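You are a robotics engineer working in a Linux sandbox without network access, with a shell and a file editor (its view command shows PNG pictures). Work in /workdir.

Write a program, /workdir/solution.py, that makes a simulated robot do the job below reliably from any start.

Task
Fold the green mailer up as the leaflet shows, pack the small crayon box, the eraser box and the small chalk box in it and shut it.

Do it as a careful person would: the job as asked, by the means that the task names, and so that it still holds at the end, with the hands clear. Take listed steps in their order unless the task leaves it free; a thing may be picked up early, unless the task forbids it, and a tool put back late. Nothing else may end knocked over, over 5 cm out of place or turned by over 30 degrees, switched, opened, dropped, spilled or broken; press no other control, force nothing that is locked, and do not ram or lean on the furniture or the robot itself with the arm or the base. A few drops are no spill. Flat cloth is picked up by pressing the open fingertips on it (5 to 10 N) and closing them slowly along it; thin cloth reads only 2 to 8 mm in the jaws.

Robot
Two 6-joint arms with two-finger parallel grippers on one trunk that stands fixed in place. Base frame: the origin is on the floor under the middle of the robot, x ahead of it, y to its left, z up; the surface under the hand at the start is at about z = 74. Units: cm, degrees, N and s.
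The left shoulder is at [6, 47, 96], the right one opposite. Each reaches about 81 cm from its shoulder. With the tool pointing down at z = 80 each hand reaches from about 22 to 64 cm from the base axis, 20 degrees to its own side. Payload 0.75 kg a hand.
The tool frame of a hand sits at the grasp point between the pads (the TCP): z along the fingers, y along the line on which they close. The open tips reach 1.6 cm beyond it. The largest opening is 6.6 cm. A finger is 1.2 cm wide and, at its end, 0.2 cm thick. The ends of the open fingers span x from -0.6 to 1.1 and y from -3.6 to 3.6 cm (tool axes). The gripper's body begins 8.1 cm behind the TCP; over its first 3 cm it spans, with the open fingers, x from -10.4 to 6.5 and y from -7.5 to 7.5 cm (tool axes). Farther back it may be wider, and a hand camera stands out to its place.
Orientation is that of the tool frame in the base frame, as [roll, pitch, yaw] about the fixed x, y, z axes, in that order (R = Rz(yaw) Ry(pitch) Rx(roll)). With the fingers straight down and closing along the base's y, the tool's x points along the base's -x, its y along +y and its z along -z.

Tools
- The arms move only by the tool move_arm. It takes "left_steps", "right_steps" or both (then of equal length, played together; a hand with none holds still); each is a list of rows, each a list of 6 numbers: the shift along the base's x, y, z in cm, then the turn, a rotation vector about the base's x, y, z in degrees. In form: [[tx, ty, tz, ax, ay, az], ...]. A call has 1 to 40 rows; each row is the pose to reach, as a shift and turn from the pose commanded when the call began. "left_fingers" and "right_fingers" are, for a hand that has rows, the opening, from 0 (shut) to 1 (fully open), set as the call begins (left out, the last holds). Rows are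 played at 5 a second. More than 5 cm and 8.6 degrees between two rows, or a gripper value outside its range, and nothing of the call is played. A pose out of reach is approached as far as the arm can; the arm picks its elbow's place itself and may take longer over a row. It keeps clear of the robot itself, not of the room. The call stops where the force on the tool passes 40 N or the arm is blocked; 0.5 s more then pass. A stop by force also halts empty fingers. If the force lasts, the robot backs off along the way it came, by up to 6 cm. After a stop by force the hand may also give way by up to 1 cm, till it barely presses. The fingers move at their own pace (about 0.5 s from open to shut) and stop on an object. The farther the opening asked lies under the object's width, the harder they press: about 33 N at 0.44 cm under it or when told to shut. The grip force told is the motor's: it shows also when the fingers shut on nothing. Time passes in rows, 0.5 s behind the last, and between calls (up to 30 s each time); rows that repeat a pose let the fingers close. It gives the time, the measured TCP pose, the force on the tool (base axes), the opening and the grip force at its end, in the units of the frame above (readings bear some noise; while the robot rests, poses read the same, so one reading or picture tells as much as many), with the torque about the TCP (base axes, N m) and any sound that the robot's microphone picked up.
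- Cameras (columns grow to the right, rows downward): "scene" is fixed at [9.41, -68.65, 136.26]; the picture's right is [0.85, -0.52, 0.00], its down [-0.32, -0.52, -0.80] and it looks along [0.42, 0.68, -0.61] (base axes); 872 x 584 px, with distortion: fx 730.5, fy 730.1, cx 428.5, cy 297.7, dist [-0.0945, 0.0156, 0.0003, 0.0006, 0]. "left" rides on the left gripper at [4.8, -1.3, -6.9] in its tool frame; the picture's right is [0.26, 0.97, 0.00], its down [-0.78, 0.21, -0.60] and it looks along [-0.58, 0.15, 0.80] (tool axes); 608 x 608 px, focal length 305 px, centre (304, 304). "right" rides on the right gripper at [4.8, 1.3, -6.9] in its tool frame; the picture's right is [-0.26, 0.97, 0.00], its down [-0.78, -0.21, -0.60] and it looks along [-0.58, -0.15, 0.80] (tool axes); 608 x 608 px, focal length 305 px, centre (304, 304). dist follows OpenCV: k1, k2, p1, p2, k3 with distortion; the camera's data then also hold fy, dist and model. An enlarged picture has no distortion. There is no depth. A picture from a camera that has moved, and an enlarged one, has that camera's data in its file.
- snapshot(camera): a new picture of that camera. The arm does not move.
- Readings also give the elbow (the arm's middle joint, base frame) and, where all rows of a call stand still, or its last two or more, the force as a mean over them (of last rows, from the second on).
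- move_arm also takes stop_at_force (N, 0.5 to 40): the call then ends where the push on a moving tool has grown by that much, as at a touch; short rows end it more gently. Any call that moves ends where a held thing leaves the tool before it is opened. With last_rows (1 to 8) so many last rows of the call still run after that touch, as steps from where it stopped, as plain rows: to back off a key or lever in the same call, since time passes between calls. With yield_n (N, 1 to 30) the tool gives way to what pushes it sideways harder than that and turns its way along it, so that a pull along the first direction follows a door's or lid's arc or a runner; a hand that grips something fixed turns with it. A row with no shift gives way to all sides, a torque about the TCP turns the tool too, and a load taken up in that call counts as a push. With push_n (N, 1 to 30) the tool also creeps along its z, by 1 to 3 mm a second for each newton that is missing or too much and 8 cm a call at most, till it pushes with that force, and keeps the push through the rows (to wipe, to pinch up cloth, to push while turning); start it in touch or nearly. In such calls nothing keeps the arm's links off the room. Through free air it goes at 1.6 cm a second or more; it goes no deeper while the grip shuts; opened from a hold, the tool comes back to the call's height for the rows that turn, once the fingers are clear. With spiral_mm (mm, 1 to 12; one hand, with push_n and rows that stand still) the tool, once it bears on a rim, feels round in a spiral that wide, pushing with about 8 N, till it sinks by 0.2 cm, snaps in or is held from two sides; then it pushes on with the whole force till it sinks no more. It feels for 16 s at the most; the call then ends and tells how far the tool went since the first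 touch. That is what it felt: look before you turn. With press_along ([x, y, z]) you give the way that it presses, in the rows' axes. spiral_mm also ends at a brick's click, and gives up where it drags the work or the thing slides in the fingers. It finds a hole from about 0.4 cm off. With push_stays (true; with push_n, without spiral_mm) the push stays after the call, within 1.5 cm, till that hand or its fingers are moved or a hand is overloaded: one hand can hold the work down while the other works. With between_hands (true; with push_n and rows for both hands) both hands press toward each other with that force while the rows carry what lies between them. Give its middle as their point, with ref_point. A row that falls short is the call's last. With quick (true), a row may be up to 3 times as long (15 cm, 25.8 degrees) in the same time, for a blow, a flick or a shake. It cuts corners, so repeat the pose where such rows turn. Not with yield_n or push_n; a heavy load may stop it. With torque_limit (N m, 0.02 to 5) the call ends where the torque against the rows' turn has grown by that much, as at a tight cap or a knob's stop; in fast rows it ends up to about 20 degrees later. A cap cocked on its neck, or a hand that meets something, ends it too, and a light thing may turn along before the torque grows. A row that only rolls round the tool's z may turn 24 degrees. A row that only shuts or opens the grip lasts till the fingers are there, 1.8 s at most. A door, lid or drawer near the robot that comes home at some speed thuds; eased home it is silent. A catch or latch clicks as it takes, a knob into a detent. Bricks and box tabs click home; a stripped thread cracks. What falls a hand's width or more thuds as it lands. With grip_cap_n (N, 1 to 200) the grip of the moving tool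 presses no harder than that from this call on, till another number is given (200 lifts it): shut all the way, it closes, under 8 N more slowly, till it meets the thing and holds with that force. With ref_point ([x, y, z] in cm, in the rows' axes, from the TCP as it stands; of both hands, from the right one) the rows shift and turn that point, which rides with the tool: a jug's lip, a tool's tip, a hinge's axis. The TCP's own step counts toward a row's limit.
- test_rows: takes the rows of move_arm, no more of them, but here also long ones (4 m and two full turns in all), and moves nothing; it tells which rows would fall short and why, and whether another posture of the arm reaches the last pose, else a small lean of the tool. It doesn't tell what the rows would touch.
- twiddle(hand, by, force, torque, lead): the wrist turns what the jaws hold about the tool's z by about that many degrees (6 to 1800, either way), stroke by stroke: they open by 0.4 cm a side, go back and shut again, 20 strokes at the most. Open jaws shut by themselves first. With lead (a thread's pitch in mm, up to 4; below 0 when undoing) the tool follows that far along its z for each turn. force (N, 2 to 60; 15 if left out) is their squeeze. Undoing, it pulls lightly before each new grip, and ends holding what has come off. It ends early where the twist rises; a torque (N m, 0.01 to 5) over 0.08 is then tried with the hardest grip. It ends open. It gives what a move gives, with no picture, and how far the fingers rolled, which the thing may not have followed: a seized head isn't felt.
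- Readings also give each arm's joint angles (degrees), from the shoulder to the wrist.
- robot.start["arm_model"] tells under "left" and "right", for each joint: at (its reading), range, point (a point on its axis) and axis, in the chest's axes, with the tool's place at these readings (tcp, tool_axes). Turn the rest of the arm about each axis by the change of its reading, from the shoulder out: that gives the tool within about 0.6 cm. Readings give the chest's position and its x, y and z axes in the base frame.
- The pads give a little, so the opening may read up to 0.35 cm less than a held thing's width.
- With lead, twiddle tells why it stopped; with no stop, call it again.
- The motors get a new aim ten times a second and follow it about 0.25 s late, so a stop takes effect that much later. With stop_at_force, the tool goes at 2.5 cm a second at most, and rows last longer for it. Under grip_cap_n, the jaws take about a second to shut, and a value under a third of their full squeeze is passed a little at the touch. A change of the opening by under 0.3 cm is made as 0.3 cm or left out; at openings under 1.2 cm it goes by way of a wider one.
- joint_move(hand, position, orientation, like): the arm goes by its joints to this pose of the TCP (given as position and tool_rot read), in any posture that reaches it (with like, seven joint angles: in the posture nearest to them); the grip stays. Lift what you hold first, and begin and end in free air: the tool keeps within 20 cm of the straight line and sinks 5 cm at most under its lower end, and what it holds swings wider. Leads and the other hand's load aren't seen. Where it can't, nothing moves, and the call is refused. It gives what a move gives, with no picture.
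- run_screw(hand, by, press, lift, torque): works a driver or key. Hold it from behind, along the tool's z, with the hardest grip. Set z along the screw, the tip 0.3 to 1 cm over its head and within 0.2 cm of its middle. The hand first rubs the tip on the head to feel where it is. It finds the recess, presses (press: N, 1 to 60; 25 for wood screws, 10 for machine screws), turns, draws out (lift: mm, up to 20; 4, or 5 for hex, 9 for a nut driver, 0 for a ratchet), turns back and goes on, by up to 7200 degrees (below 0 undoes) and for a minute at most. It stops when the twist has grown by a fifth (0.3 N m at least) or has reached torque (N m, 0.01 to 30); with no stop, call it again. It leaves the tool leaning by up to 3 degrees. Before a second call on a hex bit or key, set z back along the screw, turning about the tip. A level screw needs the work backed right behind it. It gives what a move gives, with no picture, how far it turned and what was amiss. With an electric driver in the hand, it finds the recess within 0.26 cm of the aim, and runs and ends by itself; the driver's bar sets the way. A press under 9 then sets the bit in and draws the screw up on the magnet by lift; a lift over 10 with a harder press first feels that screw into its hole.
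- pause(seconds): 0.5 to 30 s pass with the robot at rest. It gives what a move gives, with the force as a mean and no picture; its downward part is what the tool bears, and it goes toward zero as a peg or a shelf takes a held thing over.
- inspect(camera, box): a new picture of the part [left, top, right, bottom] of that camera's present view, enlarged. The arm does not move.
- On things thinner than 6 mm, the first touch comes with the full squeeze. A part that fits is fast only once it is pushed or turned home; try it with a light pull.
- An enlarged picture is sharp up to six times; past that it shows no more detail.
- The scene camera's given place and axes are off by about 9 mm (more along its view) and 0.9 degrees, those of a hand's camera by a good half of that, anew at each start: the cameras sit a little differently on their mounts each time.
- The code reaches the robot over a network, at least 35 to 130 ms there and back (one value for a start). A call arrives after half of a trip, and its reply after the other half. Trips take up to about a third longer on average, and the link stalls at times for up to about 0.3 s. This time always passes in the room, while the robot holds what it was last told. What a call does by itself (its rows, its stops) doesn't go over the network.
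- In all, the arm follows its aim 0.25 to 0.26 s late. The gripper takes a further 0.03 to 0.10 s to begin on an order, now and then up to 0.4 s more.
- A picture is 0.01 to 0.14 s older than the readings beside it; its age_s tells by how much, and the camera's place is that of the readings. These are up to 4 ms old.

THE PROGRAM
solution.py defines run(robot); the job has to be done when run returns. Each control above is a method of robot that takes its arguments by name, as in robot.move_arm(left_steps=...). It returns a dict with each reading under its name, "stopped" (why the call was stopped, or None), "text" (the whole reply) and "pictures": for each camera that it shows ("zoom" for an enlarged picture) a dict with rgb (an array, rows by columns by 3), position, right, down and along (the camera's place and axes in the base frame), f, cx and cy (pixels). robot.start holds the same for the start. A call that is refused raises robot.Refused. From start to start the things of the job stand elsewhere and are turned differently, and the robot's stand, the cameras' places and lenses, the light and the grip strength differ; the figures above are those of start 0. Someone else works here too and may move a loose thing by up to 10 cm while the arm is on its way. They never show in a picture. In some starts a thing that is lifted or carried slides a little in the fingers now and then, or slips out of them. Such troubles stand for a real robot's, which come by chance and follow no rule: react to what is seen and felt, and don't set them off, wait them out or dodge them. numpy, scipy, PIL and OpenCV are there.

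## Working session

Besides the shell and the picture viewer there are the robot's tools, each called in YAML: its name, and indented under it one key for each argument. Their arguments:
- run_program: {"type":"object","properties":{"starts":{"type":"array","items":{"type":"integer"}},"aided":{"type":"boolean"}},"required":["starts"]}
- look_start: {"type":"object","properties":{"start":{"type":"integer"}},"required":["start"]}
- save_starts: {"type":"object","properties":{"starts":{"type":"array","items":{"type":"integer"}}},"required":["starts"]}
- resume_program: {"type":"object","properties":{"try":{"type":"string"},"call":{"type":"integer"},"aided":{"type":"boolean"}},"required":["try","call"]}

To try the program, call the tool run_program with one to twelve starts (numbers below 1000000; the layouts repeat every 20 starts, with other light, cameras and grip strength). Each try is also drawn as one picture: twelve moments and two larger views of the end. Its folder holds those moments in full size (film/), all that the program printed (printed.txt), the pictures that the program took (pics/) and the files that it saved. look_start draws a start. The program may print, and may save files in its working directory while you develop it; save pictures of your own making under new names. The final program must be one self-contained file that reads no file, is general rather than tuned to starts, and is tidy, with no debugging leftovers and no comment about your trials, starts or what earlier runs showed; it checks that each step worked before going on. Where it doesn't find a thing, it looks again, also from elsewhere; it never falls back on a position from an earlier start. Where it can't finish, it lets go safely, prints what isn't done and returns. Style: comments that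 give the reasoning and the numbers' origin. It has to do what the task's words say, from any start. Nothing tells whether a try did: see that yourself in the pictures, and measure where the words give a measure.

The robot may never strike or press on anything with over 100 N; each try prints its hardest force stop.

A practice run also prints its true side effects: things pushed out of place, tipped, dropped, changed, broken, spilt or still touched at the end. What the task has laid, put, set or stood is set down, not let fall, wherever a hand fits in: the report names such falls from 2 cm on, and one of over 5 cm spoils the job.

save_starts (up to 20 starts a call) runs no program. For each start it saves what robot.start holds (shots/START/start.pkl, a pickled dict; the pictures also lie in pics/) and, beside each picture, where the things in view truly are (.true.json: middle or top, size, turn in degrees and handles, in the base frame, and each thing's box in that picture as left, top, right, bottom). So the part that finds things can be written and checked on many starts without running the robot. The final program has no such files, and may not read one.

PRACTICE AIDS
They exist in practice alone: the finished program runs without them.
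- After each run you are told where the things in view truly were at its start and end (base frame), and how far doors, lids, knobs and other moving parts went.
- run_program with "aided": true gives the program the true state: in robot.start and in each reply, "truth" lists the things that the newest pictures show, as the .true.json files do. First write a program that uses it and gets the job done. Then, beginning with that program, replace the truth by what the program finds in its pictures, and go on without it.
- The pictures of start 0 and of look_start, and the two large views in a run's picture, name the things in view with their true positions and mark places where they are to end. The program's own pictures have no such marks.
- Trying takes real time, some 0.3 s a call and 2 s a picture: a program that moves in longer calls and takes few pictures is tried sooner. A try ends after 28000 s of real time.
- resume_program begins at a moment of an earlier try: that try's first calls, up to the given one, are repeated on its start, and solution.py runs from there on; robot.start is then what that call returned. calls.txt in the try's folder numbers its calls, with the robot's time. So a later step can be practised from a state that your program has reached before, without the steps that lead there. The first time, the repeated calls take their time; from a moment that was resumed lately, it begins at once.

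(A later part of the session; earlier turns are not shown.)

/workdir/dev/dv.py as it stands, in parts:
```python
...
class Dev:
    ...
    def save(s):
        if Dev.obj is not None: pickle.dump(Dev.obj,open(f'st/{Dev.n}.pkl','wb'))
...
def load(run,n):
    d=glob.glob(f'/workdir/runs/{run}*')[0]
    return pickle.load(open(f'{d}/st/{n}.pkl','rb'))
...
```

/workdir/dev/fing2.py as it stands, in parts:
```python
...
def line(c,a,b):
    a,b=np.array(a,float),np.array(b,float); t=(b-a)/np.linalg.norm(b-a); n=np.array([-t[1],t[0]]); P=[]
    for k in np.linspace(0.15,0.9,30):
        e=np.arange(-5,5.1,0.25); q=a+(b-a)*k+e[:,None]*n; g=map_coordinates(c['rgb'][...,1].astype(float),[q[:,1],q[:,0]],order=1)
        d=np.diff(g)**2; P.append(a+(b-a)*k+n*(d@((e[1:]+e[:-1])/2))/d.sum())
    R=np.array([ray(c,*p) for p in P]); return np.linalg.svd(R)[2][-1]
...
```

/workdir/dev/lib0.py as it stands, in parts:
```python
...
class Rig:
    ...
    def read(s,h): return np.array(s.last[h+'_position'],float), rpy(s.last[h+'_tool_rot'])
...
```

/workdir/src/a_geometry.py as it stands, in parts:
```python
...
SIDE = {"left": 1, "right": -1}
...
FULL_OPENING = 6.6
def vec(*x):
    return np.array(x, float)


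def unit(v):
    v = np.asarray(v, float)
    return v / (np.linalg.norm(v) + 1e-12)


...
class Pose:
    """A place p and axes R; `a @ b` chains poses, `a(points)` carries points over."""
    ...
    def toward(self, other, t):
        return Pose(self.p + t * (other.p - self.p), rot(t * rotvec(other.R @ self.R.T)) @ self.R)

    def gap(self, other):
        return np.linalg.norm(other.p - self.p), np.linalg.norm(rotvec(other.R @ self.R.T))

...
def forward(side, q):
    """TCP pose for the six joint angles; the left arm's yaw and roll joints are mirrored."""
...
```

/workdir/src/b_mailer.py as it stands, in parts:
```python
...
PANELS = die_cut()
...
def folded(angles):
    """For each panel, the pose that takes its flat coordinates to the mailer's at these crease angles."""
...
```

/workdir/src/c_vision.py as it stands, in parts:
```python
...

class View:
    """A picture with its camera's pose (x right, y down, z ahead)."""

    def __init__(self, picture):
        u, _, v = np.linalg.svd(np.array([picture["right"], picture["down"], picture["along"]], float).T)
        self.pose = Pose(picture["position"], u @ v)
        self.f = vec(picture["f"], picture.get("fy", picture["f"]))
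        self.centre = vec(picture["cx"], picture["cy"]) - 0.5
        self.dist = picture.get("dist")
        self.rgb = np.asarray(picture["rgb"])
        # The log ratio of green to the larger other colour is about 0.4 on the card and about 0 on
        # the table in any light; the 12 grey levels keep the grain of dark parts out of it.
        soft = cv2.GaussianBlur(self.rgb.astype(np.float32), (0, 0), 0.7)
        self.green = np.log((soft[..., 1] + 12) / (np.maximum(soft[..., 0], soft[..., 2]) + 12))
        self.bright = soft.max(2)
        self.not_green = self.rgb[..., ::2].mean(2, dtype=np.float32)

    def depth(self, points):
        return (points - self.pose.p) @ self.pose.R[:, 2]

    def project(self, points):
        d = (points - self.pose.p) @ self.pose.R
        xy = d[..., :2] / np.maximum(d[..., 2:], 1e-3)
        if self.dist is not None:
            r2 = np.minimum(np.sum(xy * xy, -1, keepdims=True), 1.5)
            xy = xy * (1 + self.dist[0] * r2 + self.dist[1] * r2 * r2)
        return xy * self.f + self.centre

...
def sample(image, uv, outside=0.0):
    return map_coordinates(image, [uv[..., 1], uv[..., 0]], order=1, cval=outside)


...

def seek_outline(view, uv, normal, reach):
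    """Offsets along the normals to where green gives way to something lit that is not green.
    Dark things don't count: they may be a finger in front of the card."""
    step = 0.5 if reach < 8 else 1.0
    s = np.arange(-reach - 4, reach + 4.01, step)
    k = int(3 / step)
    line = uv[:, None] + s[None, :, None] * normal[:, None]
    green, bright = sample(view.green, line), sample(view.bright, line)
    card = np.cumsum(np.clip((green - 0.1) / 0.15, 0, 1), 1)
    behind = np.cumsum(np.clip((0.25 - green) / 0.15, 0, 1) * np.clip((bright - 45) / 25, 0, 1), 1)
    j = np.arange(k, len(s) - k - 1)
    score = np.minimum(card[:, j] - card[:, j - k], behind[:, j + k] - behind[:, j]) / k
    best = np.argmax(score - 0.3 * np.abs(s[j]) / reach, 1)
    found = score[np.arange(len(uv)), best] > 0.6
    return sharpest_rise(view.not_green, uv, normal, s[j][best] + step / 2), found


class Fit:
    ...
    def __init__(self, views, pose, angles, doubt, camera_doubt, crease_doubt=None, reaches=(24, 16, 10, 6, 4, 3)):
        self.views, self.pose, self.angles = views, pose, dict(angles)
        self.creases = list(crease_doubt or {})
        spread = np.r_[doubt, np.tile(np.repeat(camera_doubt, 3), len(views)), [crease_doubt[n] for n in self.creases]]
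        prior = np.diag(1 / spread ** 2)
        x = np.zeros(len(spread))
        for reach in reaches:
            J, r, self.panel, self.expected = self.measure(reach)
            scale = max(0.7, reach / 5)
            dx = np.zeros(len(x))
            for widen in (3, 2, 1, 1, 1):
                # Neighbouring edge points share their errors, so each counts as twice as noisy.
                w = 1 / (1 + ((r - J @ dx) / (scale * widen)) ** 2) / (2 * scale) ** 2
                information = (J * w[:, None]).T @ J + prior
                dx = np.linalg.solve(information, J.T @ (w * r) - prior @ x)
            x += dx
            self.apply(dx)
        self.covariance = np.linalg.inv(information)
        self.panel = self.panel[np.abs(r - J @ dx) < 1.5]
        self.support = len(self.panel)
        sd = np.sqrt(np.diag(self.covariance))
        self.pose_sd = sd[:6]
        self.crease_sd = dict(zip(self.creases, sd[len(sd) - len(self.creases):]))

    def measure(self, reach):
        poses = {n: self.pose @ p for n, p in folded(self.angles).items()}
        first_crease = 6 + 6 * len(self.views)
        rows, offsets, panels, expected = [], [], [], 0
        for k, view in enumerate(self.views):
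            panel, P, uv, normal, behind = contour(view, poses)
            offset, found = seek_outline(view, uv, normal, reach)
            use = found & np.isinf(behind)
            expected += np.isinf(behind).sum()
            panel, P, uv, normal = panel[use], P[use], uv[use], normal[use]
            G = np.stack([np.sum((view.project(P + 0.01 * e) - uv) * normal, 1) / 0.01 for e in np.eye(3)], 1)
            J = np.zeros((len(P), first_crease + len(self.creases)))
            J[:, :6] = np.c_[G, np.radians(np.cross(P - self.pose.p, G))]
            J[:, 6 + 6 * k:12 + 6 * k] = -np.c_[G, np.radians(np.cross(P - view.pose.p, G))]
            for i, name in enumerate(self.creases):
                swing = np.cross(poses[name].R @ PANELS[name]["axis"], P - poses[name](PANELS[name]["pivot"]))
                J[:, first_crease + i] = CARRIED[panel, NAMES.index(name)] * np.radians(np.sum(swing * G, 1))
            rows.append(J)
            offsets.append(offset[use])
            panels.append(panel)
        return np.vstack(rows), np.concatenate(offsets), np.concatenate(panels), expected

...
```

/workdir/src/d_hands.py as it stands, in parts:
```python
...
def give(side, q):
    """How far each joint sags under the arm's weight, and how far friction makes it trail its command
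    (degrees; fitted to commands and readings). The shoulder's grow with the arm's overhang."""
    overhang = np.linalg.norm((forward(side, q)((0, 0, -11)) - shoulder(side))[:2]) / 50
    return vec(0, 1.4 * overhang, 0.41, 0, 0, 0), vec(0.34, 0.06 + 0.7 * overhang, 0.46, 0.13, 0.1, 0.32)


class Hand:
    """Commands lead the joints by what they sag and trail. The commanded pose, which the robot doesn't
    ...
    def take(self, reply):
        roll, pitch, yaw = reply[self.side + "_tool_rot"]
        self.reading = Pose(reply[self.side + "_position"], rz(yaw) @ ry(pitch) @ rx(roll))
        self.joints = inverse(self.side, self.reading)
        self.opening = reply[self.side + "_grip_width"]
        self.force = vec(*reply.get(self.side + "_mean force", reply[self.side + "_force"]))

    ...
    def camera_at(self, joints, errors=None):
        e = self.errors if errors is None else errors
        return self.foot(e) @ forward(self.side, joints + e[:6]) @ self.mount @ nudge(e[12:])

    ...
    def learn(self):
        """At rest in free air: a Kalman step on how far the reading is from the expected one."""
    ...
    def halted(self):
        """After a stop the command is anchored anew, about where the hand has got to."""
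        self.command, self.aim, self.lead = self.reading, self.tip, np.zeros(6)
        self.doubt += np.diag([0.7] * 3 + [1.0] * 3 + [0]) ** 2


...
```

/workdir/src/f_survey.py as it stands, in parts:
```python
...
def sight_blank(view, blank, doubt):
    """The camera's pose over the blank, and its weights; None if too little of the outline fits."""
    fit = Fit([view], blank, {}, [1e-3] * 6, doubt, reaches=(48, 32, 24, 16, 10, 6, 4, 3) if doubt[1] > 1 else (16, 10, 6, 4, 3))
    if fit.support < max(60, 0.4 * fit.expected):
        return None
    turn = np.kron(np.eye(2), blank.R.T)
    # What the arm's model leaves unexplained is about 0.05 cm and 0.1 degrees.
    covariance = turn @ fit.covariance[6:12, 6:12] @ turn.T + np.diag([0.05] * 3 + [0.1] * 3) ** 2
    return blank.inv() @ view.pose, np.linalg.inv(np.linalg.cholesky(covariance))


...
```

View /workdir/pics/m.png

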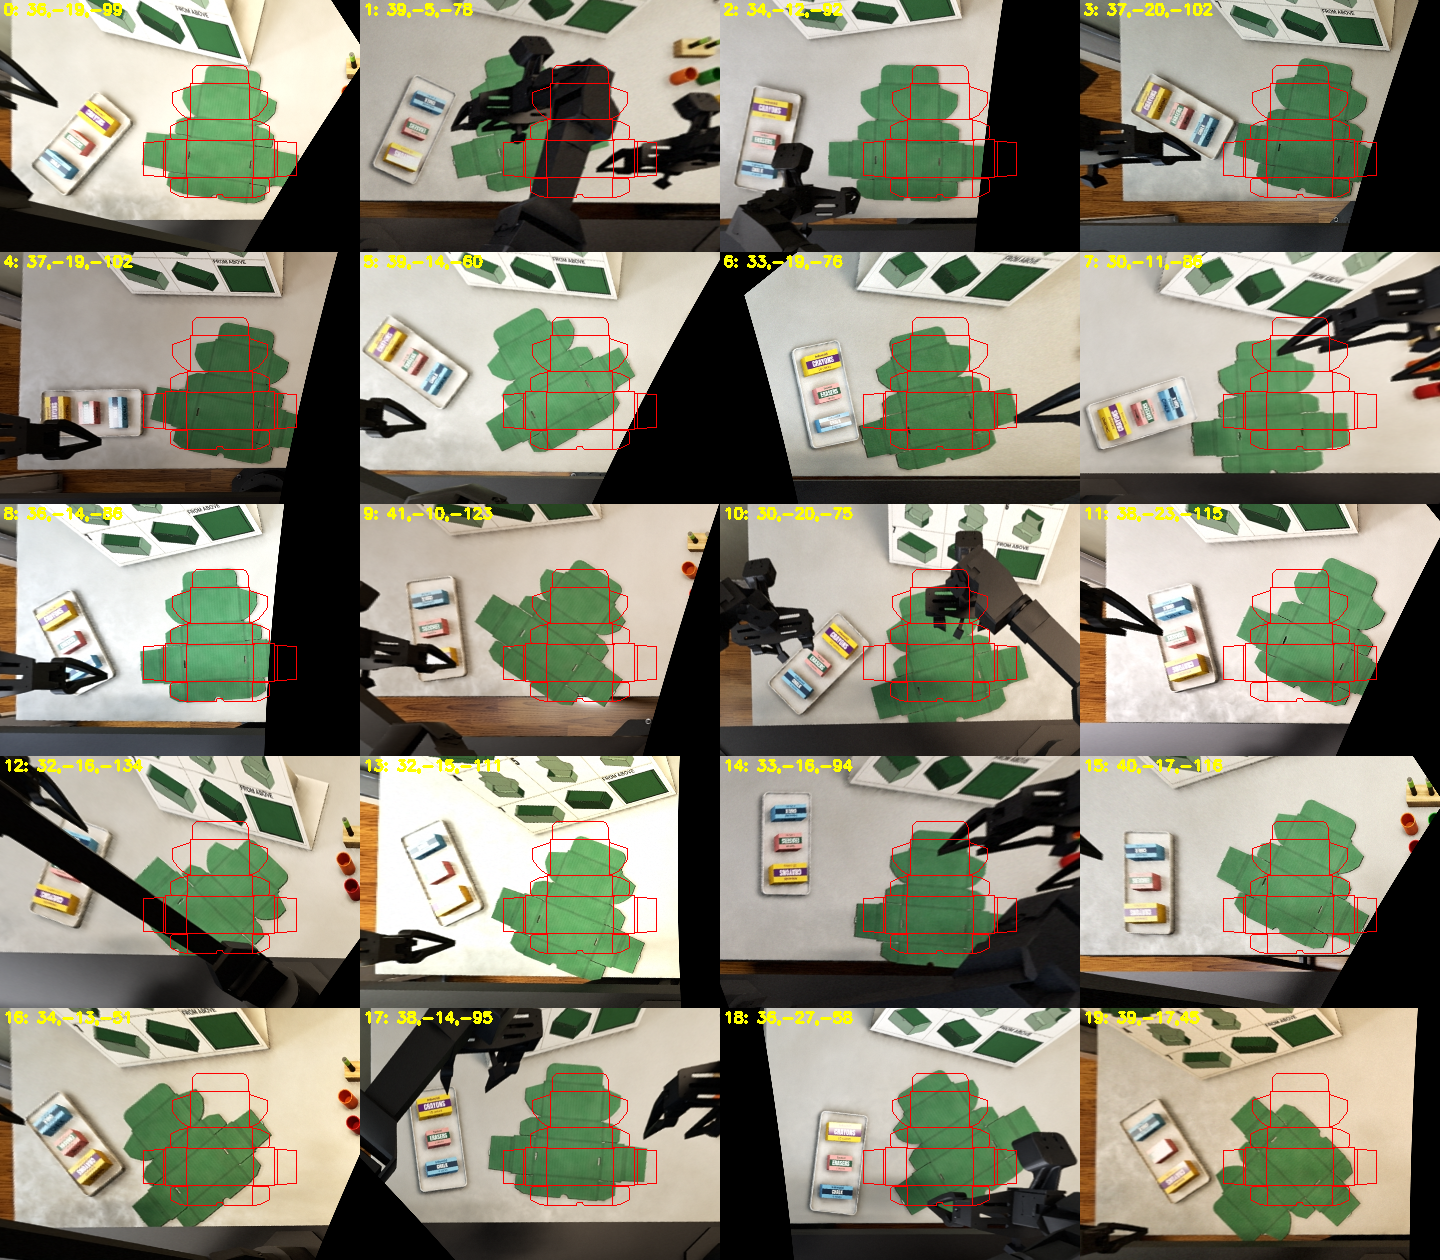

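```bash
cd /workdir; mkdir -p old; cp -r src old/src_058; python3 - <<'EOF'
def sub(p,a,b,n=1):
    s=open(p).read(); assert a in s,(p,a); open(p,'w').write(s.replace(a,b,n))
# hands: anchoring after a stop
sub('src/d_hands.py','''        """After a stop the command is anchored anew, about where the hand has got to."""
        self.command, self.aim, self.lead = self.reading, self.tip, np.zeros(6)
        self.doubt += np.diag([0.7] * 3 + [1.0] * 3 + [0]) ** 2''','''        """After a stop the command is anchored anew, so that it holds the hand where it has got to."""
        self.command = forward(self.side, self.joints - give(self.side, self.joints)[0])
        self.aim, self.lead = self.tip, np.zeros(6)
        self.doubt += np.diag([0.5] * 3 + [0.7] * 3 + [0]) ** 2''')
# vision
sub('src/c_vision.py','''        self.not_green = self.rgb[..., ::2].mean(2, dtype=np.float32)
''','''        self.not_green = self.rgb[..., ::2].mean(2, dtype=np.float32)
        # +1 on card, -1 where there is surely none, 0 on dark things: the robot may hide card there.
        self.vote = np.where(self.green > 0.2, 1, np.where((self.green < 0.1) & (self.bright > 90), -1, 0)).astype(np.float32)
        self.coarse = cv2.resize(self.vote, None, fx=1 / SHRINK, fy=1 / SHRINK, interpolation=cv2.INTER_AREA)
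''')
sub('src/c_vision.py','''

class View:''','''
SHRINK = 4


class View:''')
sub('src/c_vision.py','''def seek_outline(''','''def overlap(views, pose, angles):
    """The sum of the views' votes inside the mailer's silhouette: a coarse but far-reaching measure of fit."""
    panels = [(pose @ p)(np.pad(PANELS[n]["outline"], ((0, 0), (0, 1)))) for n, p in folded(angles).items()]
    total = 0.0
    for view in views:
        mask = np.zeros(view.coarse.shape, np.uint8)
        for P in panels:
            d = view.depth(P) - 1
            if d.min() < 0:
                P = [c for p, q, a, b in zip(P, np.roll(P, -1, 0), d, np.roll(d, -1))
                     for c in [p] * int(a > 0) + [p + (q - p) * a / (a - b + 1e-9)] * int(a * b < 0)]
            if len(P) > 2:
                uv = (view.project(np.array(P)) + 0.5) / SHRINK - 0.5
                cv2.fillPoly(mask, [np.round(uv * 16).astype(np.int32)], 1, shift=4)
        total += view.coarse[mask > 0].sum()
    return total


def seek_outline(''')
sub('src/c_vision.py','''        self.support = len(self.panel)
''','''        self.support = len(self.panel)
        self.agreement = self.support / (self.support + len(self.against) + 1)
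''')
sub('src/c_vision.py','''            J, r, self.panel, self.expected = self.measure(reach)''','''            J, r, self.panel, self.against = self.measure(reach)''')
sub('src/c_vision.py','''        rows, offsets, panels, expected = [], [], [], 0
''','''        rows, offsets, panels, against = [], [], [], []
''')
sub('src/c_vision.py','''            expected += np.isinf(behind).sum()
''','''            wrong = (sample(view.vote, uv - 4 * normal) < 0) | (sample(view.vote, uv + 4 * normal) > 0)
            against.append(panel[wrong & ~found & np.isinf(behind)])
''')
sub('src/c_vision.py','np.concatenate(panels), expected','np.concatenate(panels), np.concatenate(against)')
sub('src/c_vision.py','''    def measure(self, reach):
''','''    def measure(self, reach):
        """Derivatives, offsets and panels of the edge points found, and the panels of those that the picture denies."""
''')
sub('src/f_survey.py','fit.support < max(60, 0.4 * fit.expected)','fit.support < 60 or fit.agreement < 0.6')
EOF
cat > src/e_rig.py <<'EOF'
from d_hands import *

# ----------------------------------------------------------------------------------------------
# Moving and looking
# ----------------------------------------------------------------------------------------------


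class Trouble(Exception):
    """A step did not work."""


def check(condition, complaint):
    if not condition:
        raise Trouble(complaint)


def attitude(along, camera_side):
    """Tool axes with the fingers pointing `along` and the hand's camera toward `camera_side`."""
    z = unit(along)
    x = unit(np.asarray(camera_side, float) - z * (z @ np.asarray(camera_side, float)))
    return np.c_[x, np.cross(z, x), z]


def backed(pose, distance):
    return pose @ Pose((0, 0, -distance))


def strides(length, step, first, last):
    """Shares of a leg done after each row. A path ends slowly, or the joints would coast on."""
    for n in range(1, 1000):
        k = np.arange(n)
        d = np.min([np.full(n, step), 1.2 + 1.2 * k if first else k + step, 0.35 + 0.7 * k[::-1] if last else k + step], 0)
        if d.sum() >= length:
            return np.cumsum(d) / d.sum()


class Rig:
    def __init__(self, robot):
        self.robot = robot
        self.hands = {side: Hand(side, robot.start) for side in SIDE}
        self.scene = View(robot.start["pictures"]["scene"]).pose
        self.heard = ""

    def call(self, name, **arguments):
        try:
            reply = getattr(self.robot, name)(**arguments)
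        except self.robot.Refused as refusal:
            raise Trouble(f"{name} was refused: {refusal}") from None
        if "left_position" in reply:
            for hand in self.hands.values():
                hand.take(reply)
        self.heard += "".join(line for line in reply.get("text", "").splitlines() if line.startswith("heard"))
        return reply

    def move(self, paths, fingers=None, step=4.0, free=False, rest=0, carrying=False, **options):
        """Takes the hands' tips through their waypoints ({side: [poses]}, equally many) at `step` cm a
        row, then lets `rest` rows pass. `free` says that they end touching nothing."""
        self.robot.save()
        paths = {s: [self.hands[s].aim] + (p if isinstance(p, list) else [p]) for s, p in paths.items()}
        tips = {s: [] for s in paths}
        legs = len(next(iter(paths.values()))) - 1
        for k in range(legs):
            # A row may go 5 cm or turn 8.6 degrees.
            length = np.max([p[k].gap(p[k + 1]) * vec(1, 5 / 8.6) for p in paths.values()])
            for s, p in paths.items():
                tips[s] += [p[k].toward(p[k + 1], t) for t in strides(length, step, k == 0, k == legs - 1)]
        tips = {s: t + t[-1:] * rest for s, t in tips.items()}
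        grips = {s + "_fingers": float(np.clip(w / FULL_OPENING, 0, 1)) for s, w in (fingers or {}).items()}
        while any(tips.values()):
            rows = {s + "_steps": self.hands[s].rows(t[:40]) for s, t in tips.items()}
            reply = self.call("move_arm", **rows, **grips, **options)
            stopped, done = reply["stopped"], 40
            if stopped or "out of reach" in reply["text"]:
                aims = {s: hand.aim for s, hand in self.hands.items()}
                for s in SIDE if stopped else paths:
                    self.hands[s].halted()
                check(stopped and "left the tool" in stopped and not carrying, stopped or "a pose is out of reach")
                # Card that slips off a finger counts as a lost load. Both hands then take up their ways again.
                row = re.search(r"row (\d+)", stopped)
                done = min(int(row[1]) - 1 if row else 39, len(next(iter(tips.values()))) - 1)
                count = len(next(iter(tips.values()))) - done
                tips = {s: [self.hands[s].aim.toward(t[0], 0.5)] + t
                        for s, t in ((s, tips[s][done:] if s in tips else [aims[s]] * count) for s in SIDE)}
                done = 0
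            tips = {s: t[done:] for s, t in tips.items()}
        for s in paths if free is True else free or ():
            self.hands[s].learn()

    def view(self, camera):
        view = View(self.call("snapshot", camera=camera)["pictures"][camera])
        view.pose = self.scene if camera == "scene" else self.hands[camera].camera_at(self.hands[camera].joints)
        return view
EOF
sed -i '1i import re\n' src/a_geometry.py; head -8 src/a_geometry.py; grep -rh "stopped\|STOPPED" runs/*/log.txt | sed 's/^\[[0-9]*\] //' | sed -E 's/[0-9]+/N/g' | sort | uniq -c | sort -rn | head; grep -rh "out of reach" runs/*/texts.txt | head -3 | cut -c1-300
```

```text
import re

import cv2
import numpy as np
from scipy.ndimage import map_coordinates
from scipy.optimize import least_squares

# ----------------------------------------------------------------------------------------------
      4 STOPPED stopped in row N (right hand): the force on the tool passed its limit at N N (the readings are from after the stop); the commanded pose is now the measured one
      3 STOPPED stopped in row N (right hand): the held thing left the tool; the commanded pose is now the measured one
      1 stopped at N.N
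      1 dict_keys(['stopped', 'clock', 'left_position', 'left_tool_rot', 'left_force', 'left_mean force', 'left_wrist_torque', 'left_grip_width', 'left_gripper_force', 'left_joint angles', 'left_elbow', 'right_position', 'right_tool_rot', 'right_force', 'right_mean force', 'right_wrist_torque', 'right_grip_width', 'right_gripper_force', 'right_joint angles', 'right_elbow', "right joints allow a turn about the tool's z of", 'chest position', 'chest axes'])
      1 STOPPED stopped in row N (right hand): the force on the tool passed its limit at N N (the readings are from after the stop) (hand on the robot's body); the commanded pose is now the measured one
      1 STOPPED stopped in row N (left hand): the arm was blocked; the commanded pose is now the measured one
right hand out of reach, approached as far as the arm can: row 18 (row 18: the arm would meet the robot's body; short by 3.4 cm and 0.0 degrees)
right hand out of reach, approached as far as the arm can: row 1 (row 1: joint 6 at its end (1 is at the shoulder); short by 1.2 cm and 1.0 degrees)
right hand out of reach, approached as far as the arm can: row 1 (row 1: joint 6 at its end (1 is at the shoulder); short by 0.8 cm and 1.0 degrees)
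```

```bash
cd /workdir; ls; wc -l src/*.py dev/*.py; cat src/a_geometry.py src/b_mailer.py
```

```text
dev
old
pics
runs
shots
solution.py
src
start0
tab.py
tab2.py
  140 src/a_geometry.py
  100 src/b_mailer.py
  253 src/c_vision.py
  133 src/d_hands.py
   92 src/e_rig.py
   67 src/f_survey.py
   48 src/g_work.py
   67 src/h_fold.py
   99 src/i_sides.py
   77 src/k_close.py
   14 dev/allmap.py
   19 dev/cal1.py
   33 dev/cal2.py
   11 dev/col.py
   41 dev/dv.py
   44 dev/ex.py
   36 dev/fing.py
   21 dev/fing2.py
   60 dev/fit.py
   31 dev/kin.py
   23 dev/lag.py
   20 dev/lay.py
   40 dev/lib0.py
   77 dev/model.py
   16 dev/mont.py
   22 dev/rect.py
   36 dev/rect2.py
   85 dev/shape.py
   13 dev/t_find.py
   14 dev/top.py
   27 dev/top2.py
   16 dev/vw.py
 1775 total
import re

import cv2
import numpy as np
from scipy.ndimage import map_coordinates
from scipy.optimize import least_squares

# ----------------------------------------------------------------------------------------------
# Poses (cm, degrees) and the arms' kinematics
# ----------------------------------------------------------------------------------------------

TABLE = 74.0
SIDE = {"left": 1, "right": -1}
OTHER = {"left": "right", "right": "left"}
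FULL_OPENING = 6.6


def vec(*x):
    return np.array(x, float)


def unit(v):
    v = np.asarray(v, float)
    return v / (np.linalg.norm(v) + 1e-12)


def rot(v):
    return cv2.Rodrigues(np.radians(np.asarray(v, float)))[0]


def rotvec(R):
    """Rotation vector in degrees (OpenCV's own rounds small turns to nothing)."""
    v = vec(R[2, 1] - R[1, 2], R[0, 2] - R[2, 0], R[1, 0] - R[0, 1]) / 2
    s, c = np.linalg.norm(v), (np.trace(R) - 1) / 2
    if c < -0.99:
        return np.degrees(cv2.Rodrigues(R)[0].ravel())
    return np.degrees(v * (np.arctan2(s, c) / s if s > 1e-9 else 1.0))


def rx(a):
    return rot([a, 0, 0])


def ry(a):
    return rot([0, a, 0])


def rz(a):
    return rot([0, 0, a])


def wrap(a):
    return (a + 180) % 360 - 180


def sin(a):
    return np.sin(np.radians(a))


def cos(a):
    return np.cos(np.radians(a))


class Pose:
    """A place p and axes R; `a @ b` chains poses, `a(points)` carries points over."""

    def __init__(self, p=(0, 0, 0), R=None):
        self.p = np.array(p, float)
        self.R = np.eye(3) if R is None else R

    def __matmul__(self, other):
        return Pose(self.p + self.R @ other.p, self.R @ other.R)

    def __call__(self, points):
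        return np.asarray(points, float) @ self.R.T + self.p

    def inv(self):
        return Pose(-self.R.T @ self.p, self.R.T)

    def shifted(self, *d):
        return Pose(self.p + np.ravel(d), self.R)

    def toward(self, other, t):
        return Pose(self.p + t * (other.p - self.p), rot(t * rotvec(other.R @ self.R.T)) @ self.R)

    def gap(self, other):
        return np.linalg.norm(other.p - self.p), np.linalg.norm(rotvec(other.R @ self.R.T))

    @property
    def yaw(self):
        return np.degrees(np.arctan2(self.R[1, 0], self.R[0, 0]))


def nudge(x):
    return Pose(x[:3], rot(x[3:6]))


DOWN = np.diag([-1.0, 1.0, -1.0])

# Link lengths and joint ranges are those of robot.start["arm_model"]: the upper arm goes 30 cm up
# and 6 cm ahead, the forearm is 30 cm long, the TCP lies 20 cm beyond the wrist.
UPPER_ARM = vec(6, 0, 30)
FOREARM, HAND = 30.0, 20.0
TOOL_AXES = ry(90)


def shoulder(side):
    return vec(6, 47 * SIDE[side], 96)


def forward(side, q):
    """TCP pose for the six joint angles; the left arm's yaw and roll joints are mirrored."""
    m = -SIDE[side]
    R = rz(m * q[0]) @ ry(q[1])
    p = shoulder(side) + R @ UPPER_ARM
    R = R @ ry(q[2] - 90) @ rx(m * q[3])
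    p = p + R[:, 0] * FOREARM
    R = R @ ry(q[4]) @ rx(m * q[5])
    return Pose(p + R[:, 0] * HAND, R @ TOOL_AXES)


def wrist_distance(side, pose):
    return np.linalg.norm(pose.p - HAND * pose.R[:, 2] - shoulder(side))


def inverse(side, pose):
    """Joint angles for a TCP pose, elbow up and wrist bent downward; stretched if out of reach."""
    m = -SIDE[side]
    w = pose.p - HAND * pose.R[:, 2] - shoulder(side)
    a, d = np.linalg.norm(UPPER_ARM), np.linalg.norm(w)
    crank = np.degrees(np.arctan2(UPPER_ARM[0], UPPER_ARM[2]))
    at_shoulder = np.degrees(np.arccos(np.clip((a * a + d * d - FOREARM ** 2) / (2 * a * d), -1, 1)))
    at_elbow = np.degrees(np.arccos(np.clip((a * a + FOREARM ** 2 - d * d) / (2 * a * FOREARM), -1, 1)))
    q0 = np.degrees(np.arctan2(w[1], w[0]))
    q1 = 90 - np.degrees(np.arctan2(w[2], np.hypot(w[0], w[1]))) - at_shoulder - crank
    q2 = 180 - at_elbow + crank
    W = (rz(q0) @ ry(q1 + q2 - 90)).T @ pose.R @ TOOL_AXES.T
    q3, q4, q5 = np.degrees([np.arctan2(W[1, 0], -W[2, 0]), np.arccos(np.clip(W[0, 0], -1, 1)),
                             np.arctan2(W[0, 1], W[0, 2])])
    return vec(m * q0, q1, q2, m * q3, q4, m * q5)
from a_geometry import *

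# ----------------------------------------------------------------------------------------------
# The mailer: rigid panels on creases
# ----------------------------------------------------------------------------------------------
# The die cut was measured on rectified pictures of the flat blank. Mailer axes: origin in the
# middle of the bottom, x to the right, y toward the lid, z up. L and R are the sides x < 0, x > 0.

CARD = 0.28


def die_cut():
    panels = {}

    def add(name, parent, pivot, axis, outline):
        a = np.array(outline, float)
        if np.sum(a[:, 0] * np.roll(a[:, 1], -1) - a[:, 1] * np.roll(a[:, 0], -1)) < 0:
            a = a[::-1]
        panels[name] = dict(parent=parent, pivot=vec(*pivot, 0), axis=vec(*axis, 0), outline=a)

    def both(half):
        return half + [(-x, y) for x, y in half[::-1] if x]

    add("bottom", None, (0, 0), (1, 0), both([(9.3, -5.15), (9.3, 5.15)]))
    add("front", "bottom", (0, -5.15), (-1, 0),
        both([(0, -9.78), (0.6, -9.93), (1.0, -10.35), (1.12, -10.84), (9.0, -10.84), (9.0, -5.15)]))
    add("back", "bottom", (0, 5.15), (1, 0), both([(9.0, 5.15), (9.0, 10.96)]))
    add("lid", "back", (0, 10.96), (1, 0), both([(8.26, 10.96), (8.26, 20.93)]))
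    add("tuck", "lid", (0, 20.93), (1, 0),
        both([(7.78, 20.93), (7.78, 23.9), (7.62, 24.7), (7.2, 25.38), (6.48, 25.9), (5.65, 26.07)]))
    ear = [(9.0, 5.47), (13.33, 5.47), (13.73, 5.9), (13.73, 9.08), (11.27, 10.52), (9.0, 10.66)]
    wing = [(8.26, 11.24), (9.0, 11.33), (9.82, 11.67), (10.56, 12.18), (11.51, 13.11), (12.56, 14.51),
            (13.14, 15.47), (13.14, 18.5), (8.26, 20.25)]
    for end, s in (("L", -1), ("R", 1)):
        for name, parent, outline in (
                ("earF", "front", [(x, -y) for x, y in ear]),
                ("earB", "back", ear),
                ("outer", "bottom", [(9.3, -5.15), (10, -5.27), (15.14, -5.27), (15.14, 5.27), (10, 5.27), (9.3, 5.15)]),
                ("top", "outer" + end, [(15.14, -4.85), (15.81, -4.83), (15.81, 4.83), (15.14, 4.85)]),
                ("inner", "top" + end, [(15.81, -4.83), (21.35, -4.54), (21.35, 4.54), (15.81, 4.83)]),
                ("wing", "lid", wing)):
            add(name + end, parent, (s * outline[0][0], 0), (0, -s), [(s * x, y) for x, y in outline])
    return panels


PANELS = die_cut()
NAMES = list(PANELS)


def folded(angles):
    """For each panel, the pose that takes its flat coordinates to the mailer's at these crease angles."""
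    poses = {}
    for name, panel in PANELS.items():
        R = rot(panel["axis"] * angles.get(name, 0.0))
        turn = Pose(panel["pivot"] - R @ panel["pivot"], R)
        poses[name] = poses[panel["parent"]] @ turn if panel["parent"] else turn
    return poses


def within(outline, xy):
    x, y = xy[:, :1], xy[:, 1:2]
    a, b = outline, np.roll(outline, -1, 0)
    crossing = (b[:, 0] - a[:, 0]) * (y - a[:, 1]) / (b[:, 1] - a[:, 1] + 1e-12) + a[:, 0]
    return (((a[:, 1] > y) != (b[:, 1] > y)) & (x < crossing)).sum(1) % 2 == 1


def ray_hits(poses, eye, rays):
    """How far along each ray (1 = its end) each panel is met; inf where it is missed."""
    hits = np.full((len(rays), len(NAMES)), np.inf)
    for i, name in enumerate(NAMES):
        o, d = poses[name].inv()(eye), rays @ poses[name].R
        s = -o[2] / np.where(np.abs(d[:, 2]) < 1e-9, 1e-9, d[:, 2])
        met = (s > 0) & within(PANELS[name]["outline"], o[:2] + s[:, None] * d[:, :2])
        hits[met, i] = s[met]
    return hits


def edge_samples(step):
    """Rows of (panel number, x, y, direction) along all panel edges."""
    rows = []
    for i, name in enumerate(NAMES):
        a = PANELS[name]["outline"]
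        for p, q in zip(a, np.roll(a, -1, 0)):
            n = int(round(np.linalg.norm(q - p) / step))
            rows += [[i, *(p + (q - p) * (k + 0.5) / n), *unit(q - p)] for k in range(n)]
    return np.array(rows)


def carried_by():
    """[i, j] is true where crease j moves panel i."""
    table = np.zeros((len(NAMES), len(NAMES)), bool)
    for i, name in enumerate(NAMES):
        while PANELS[name]["parent"]:
            table[i, NAMES.index(name)] = True
            name = PANELS[name]["parent"]
    return table


EDGES = edge_samples(0.4)
CARRIED = carried_by()
```

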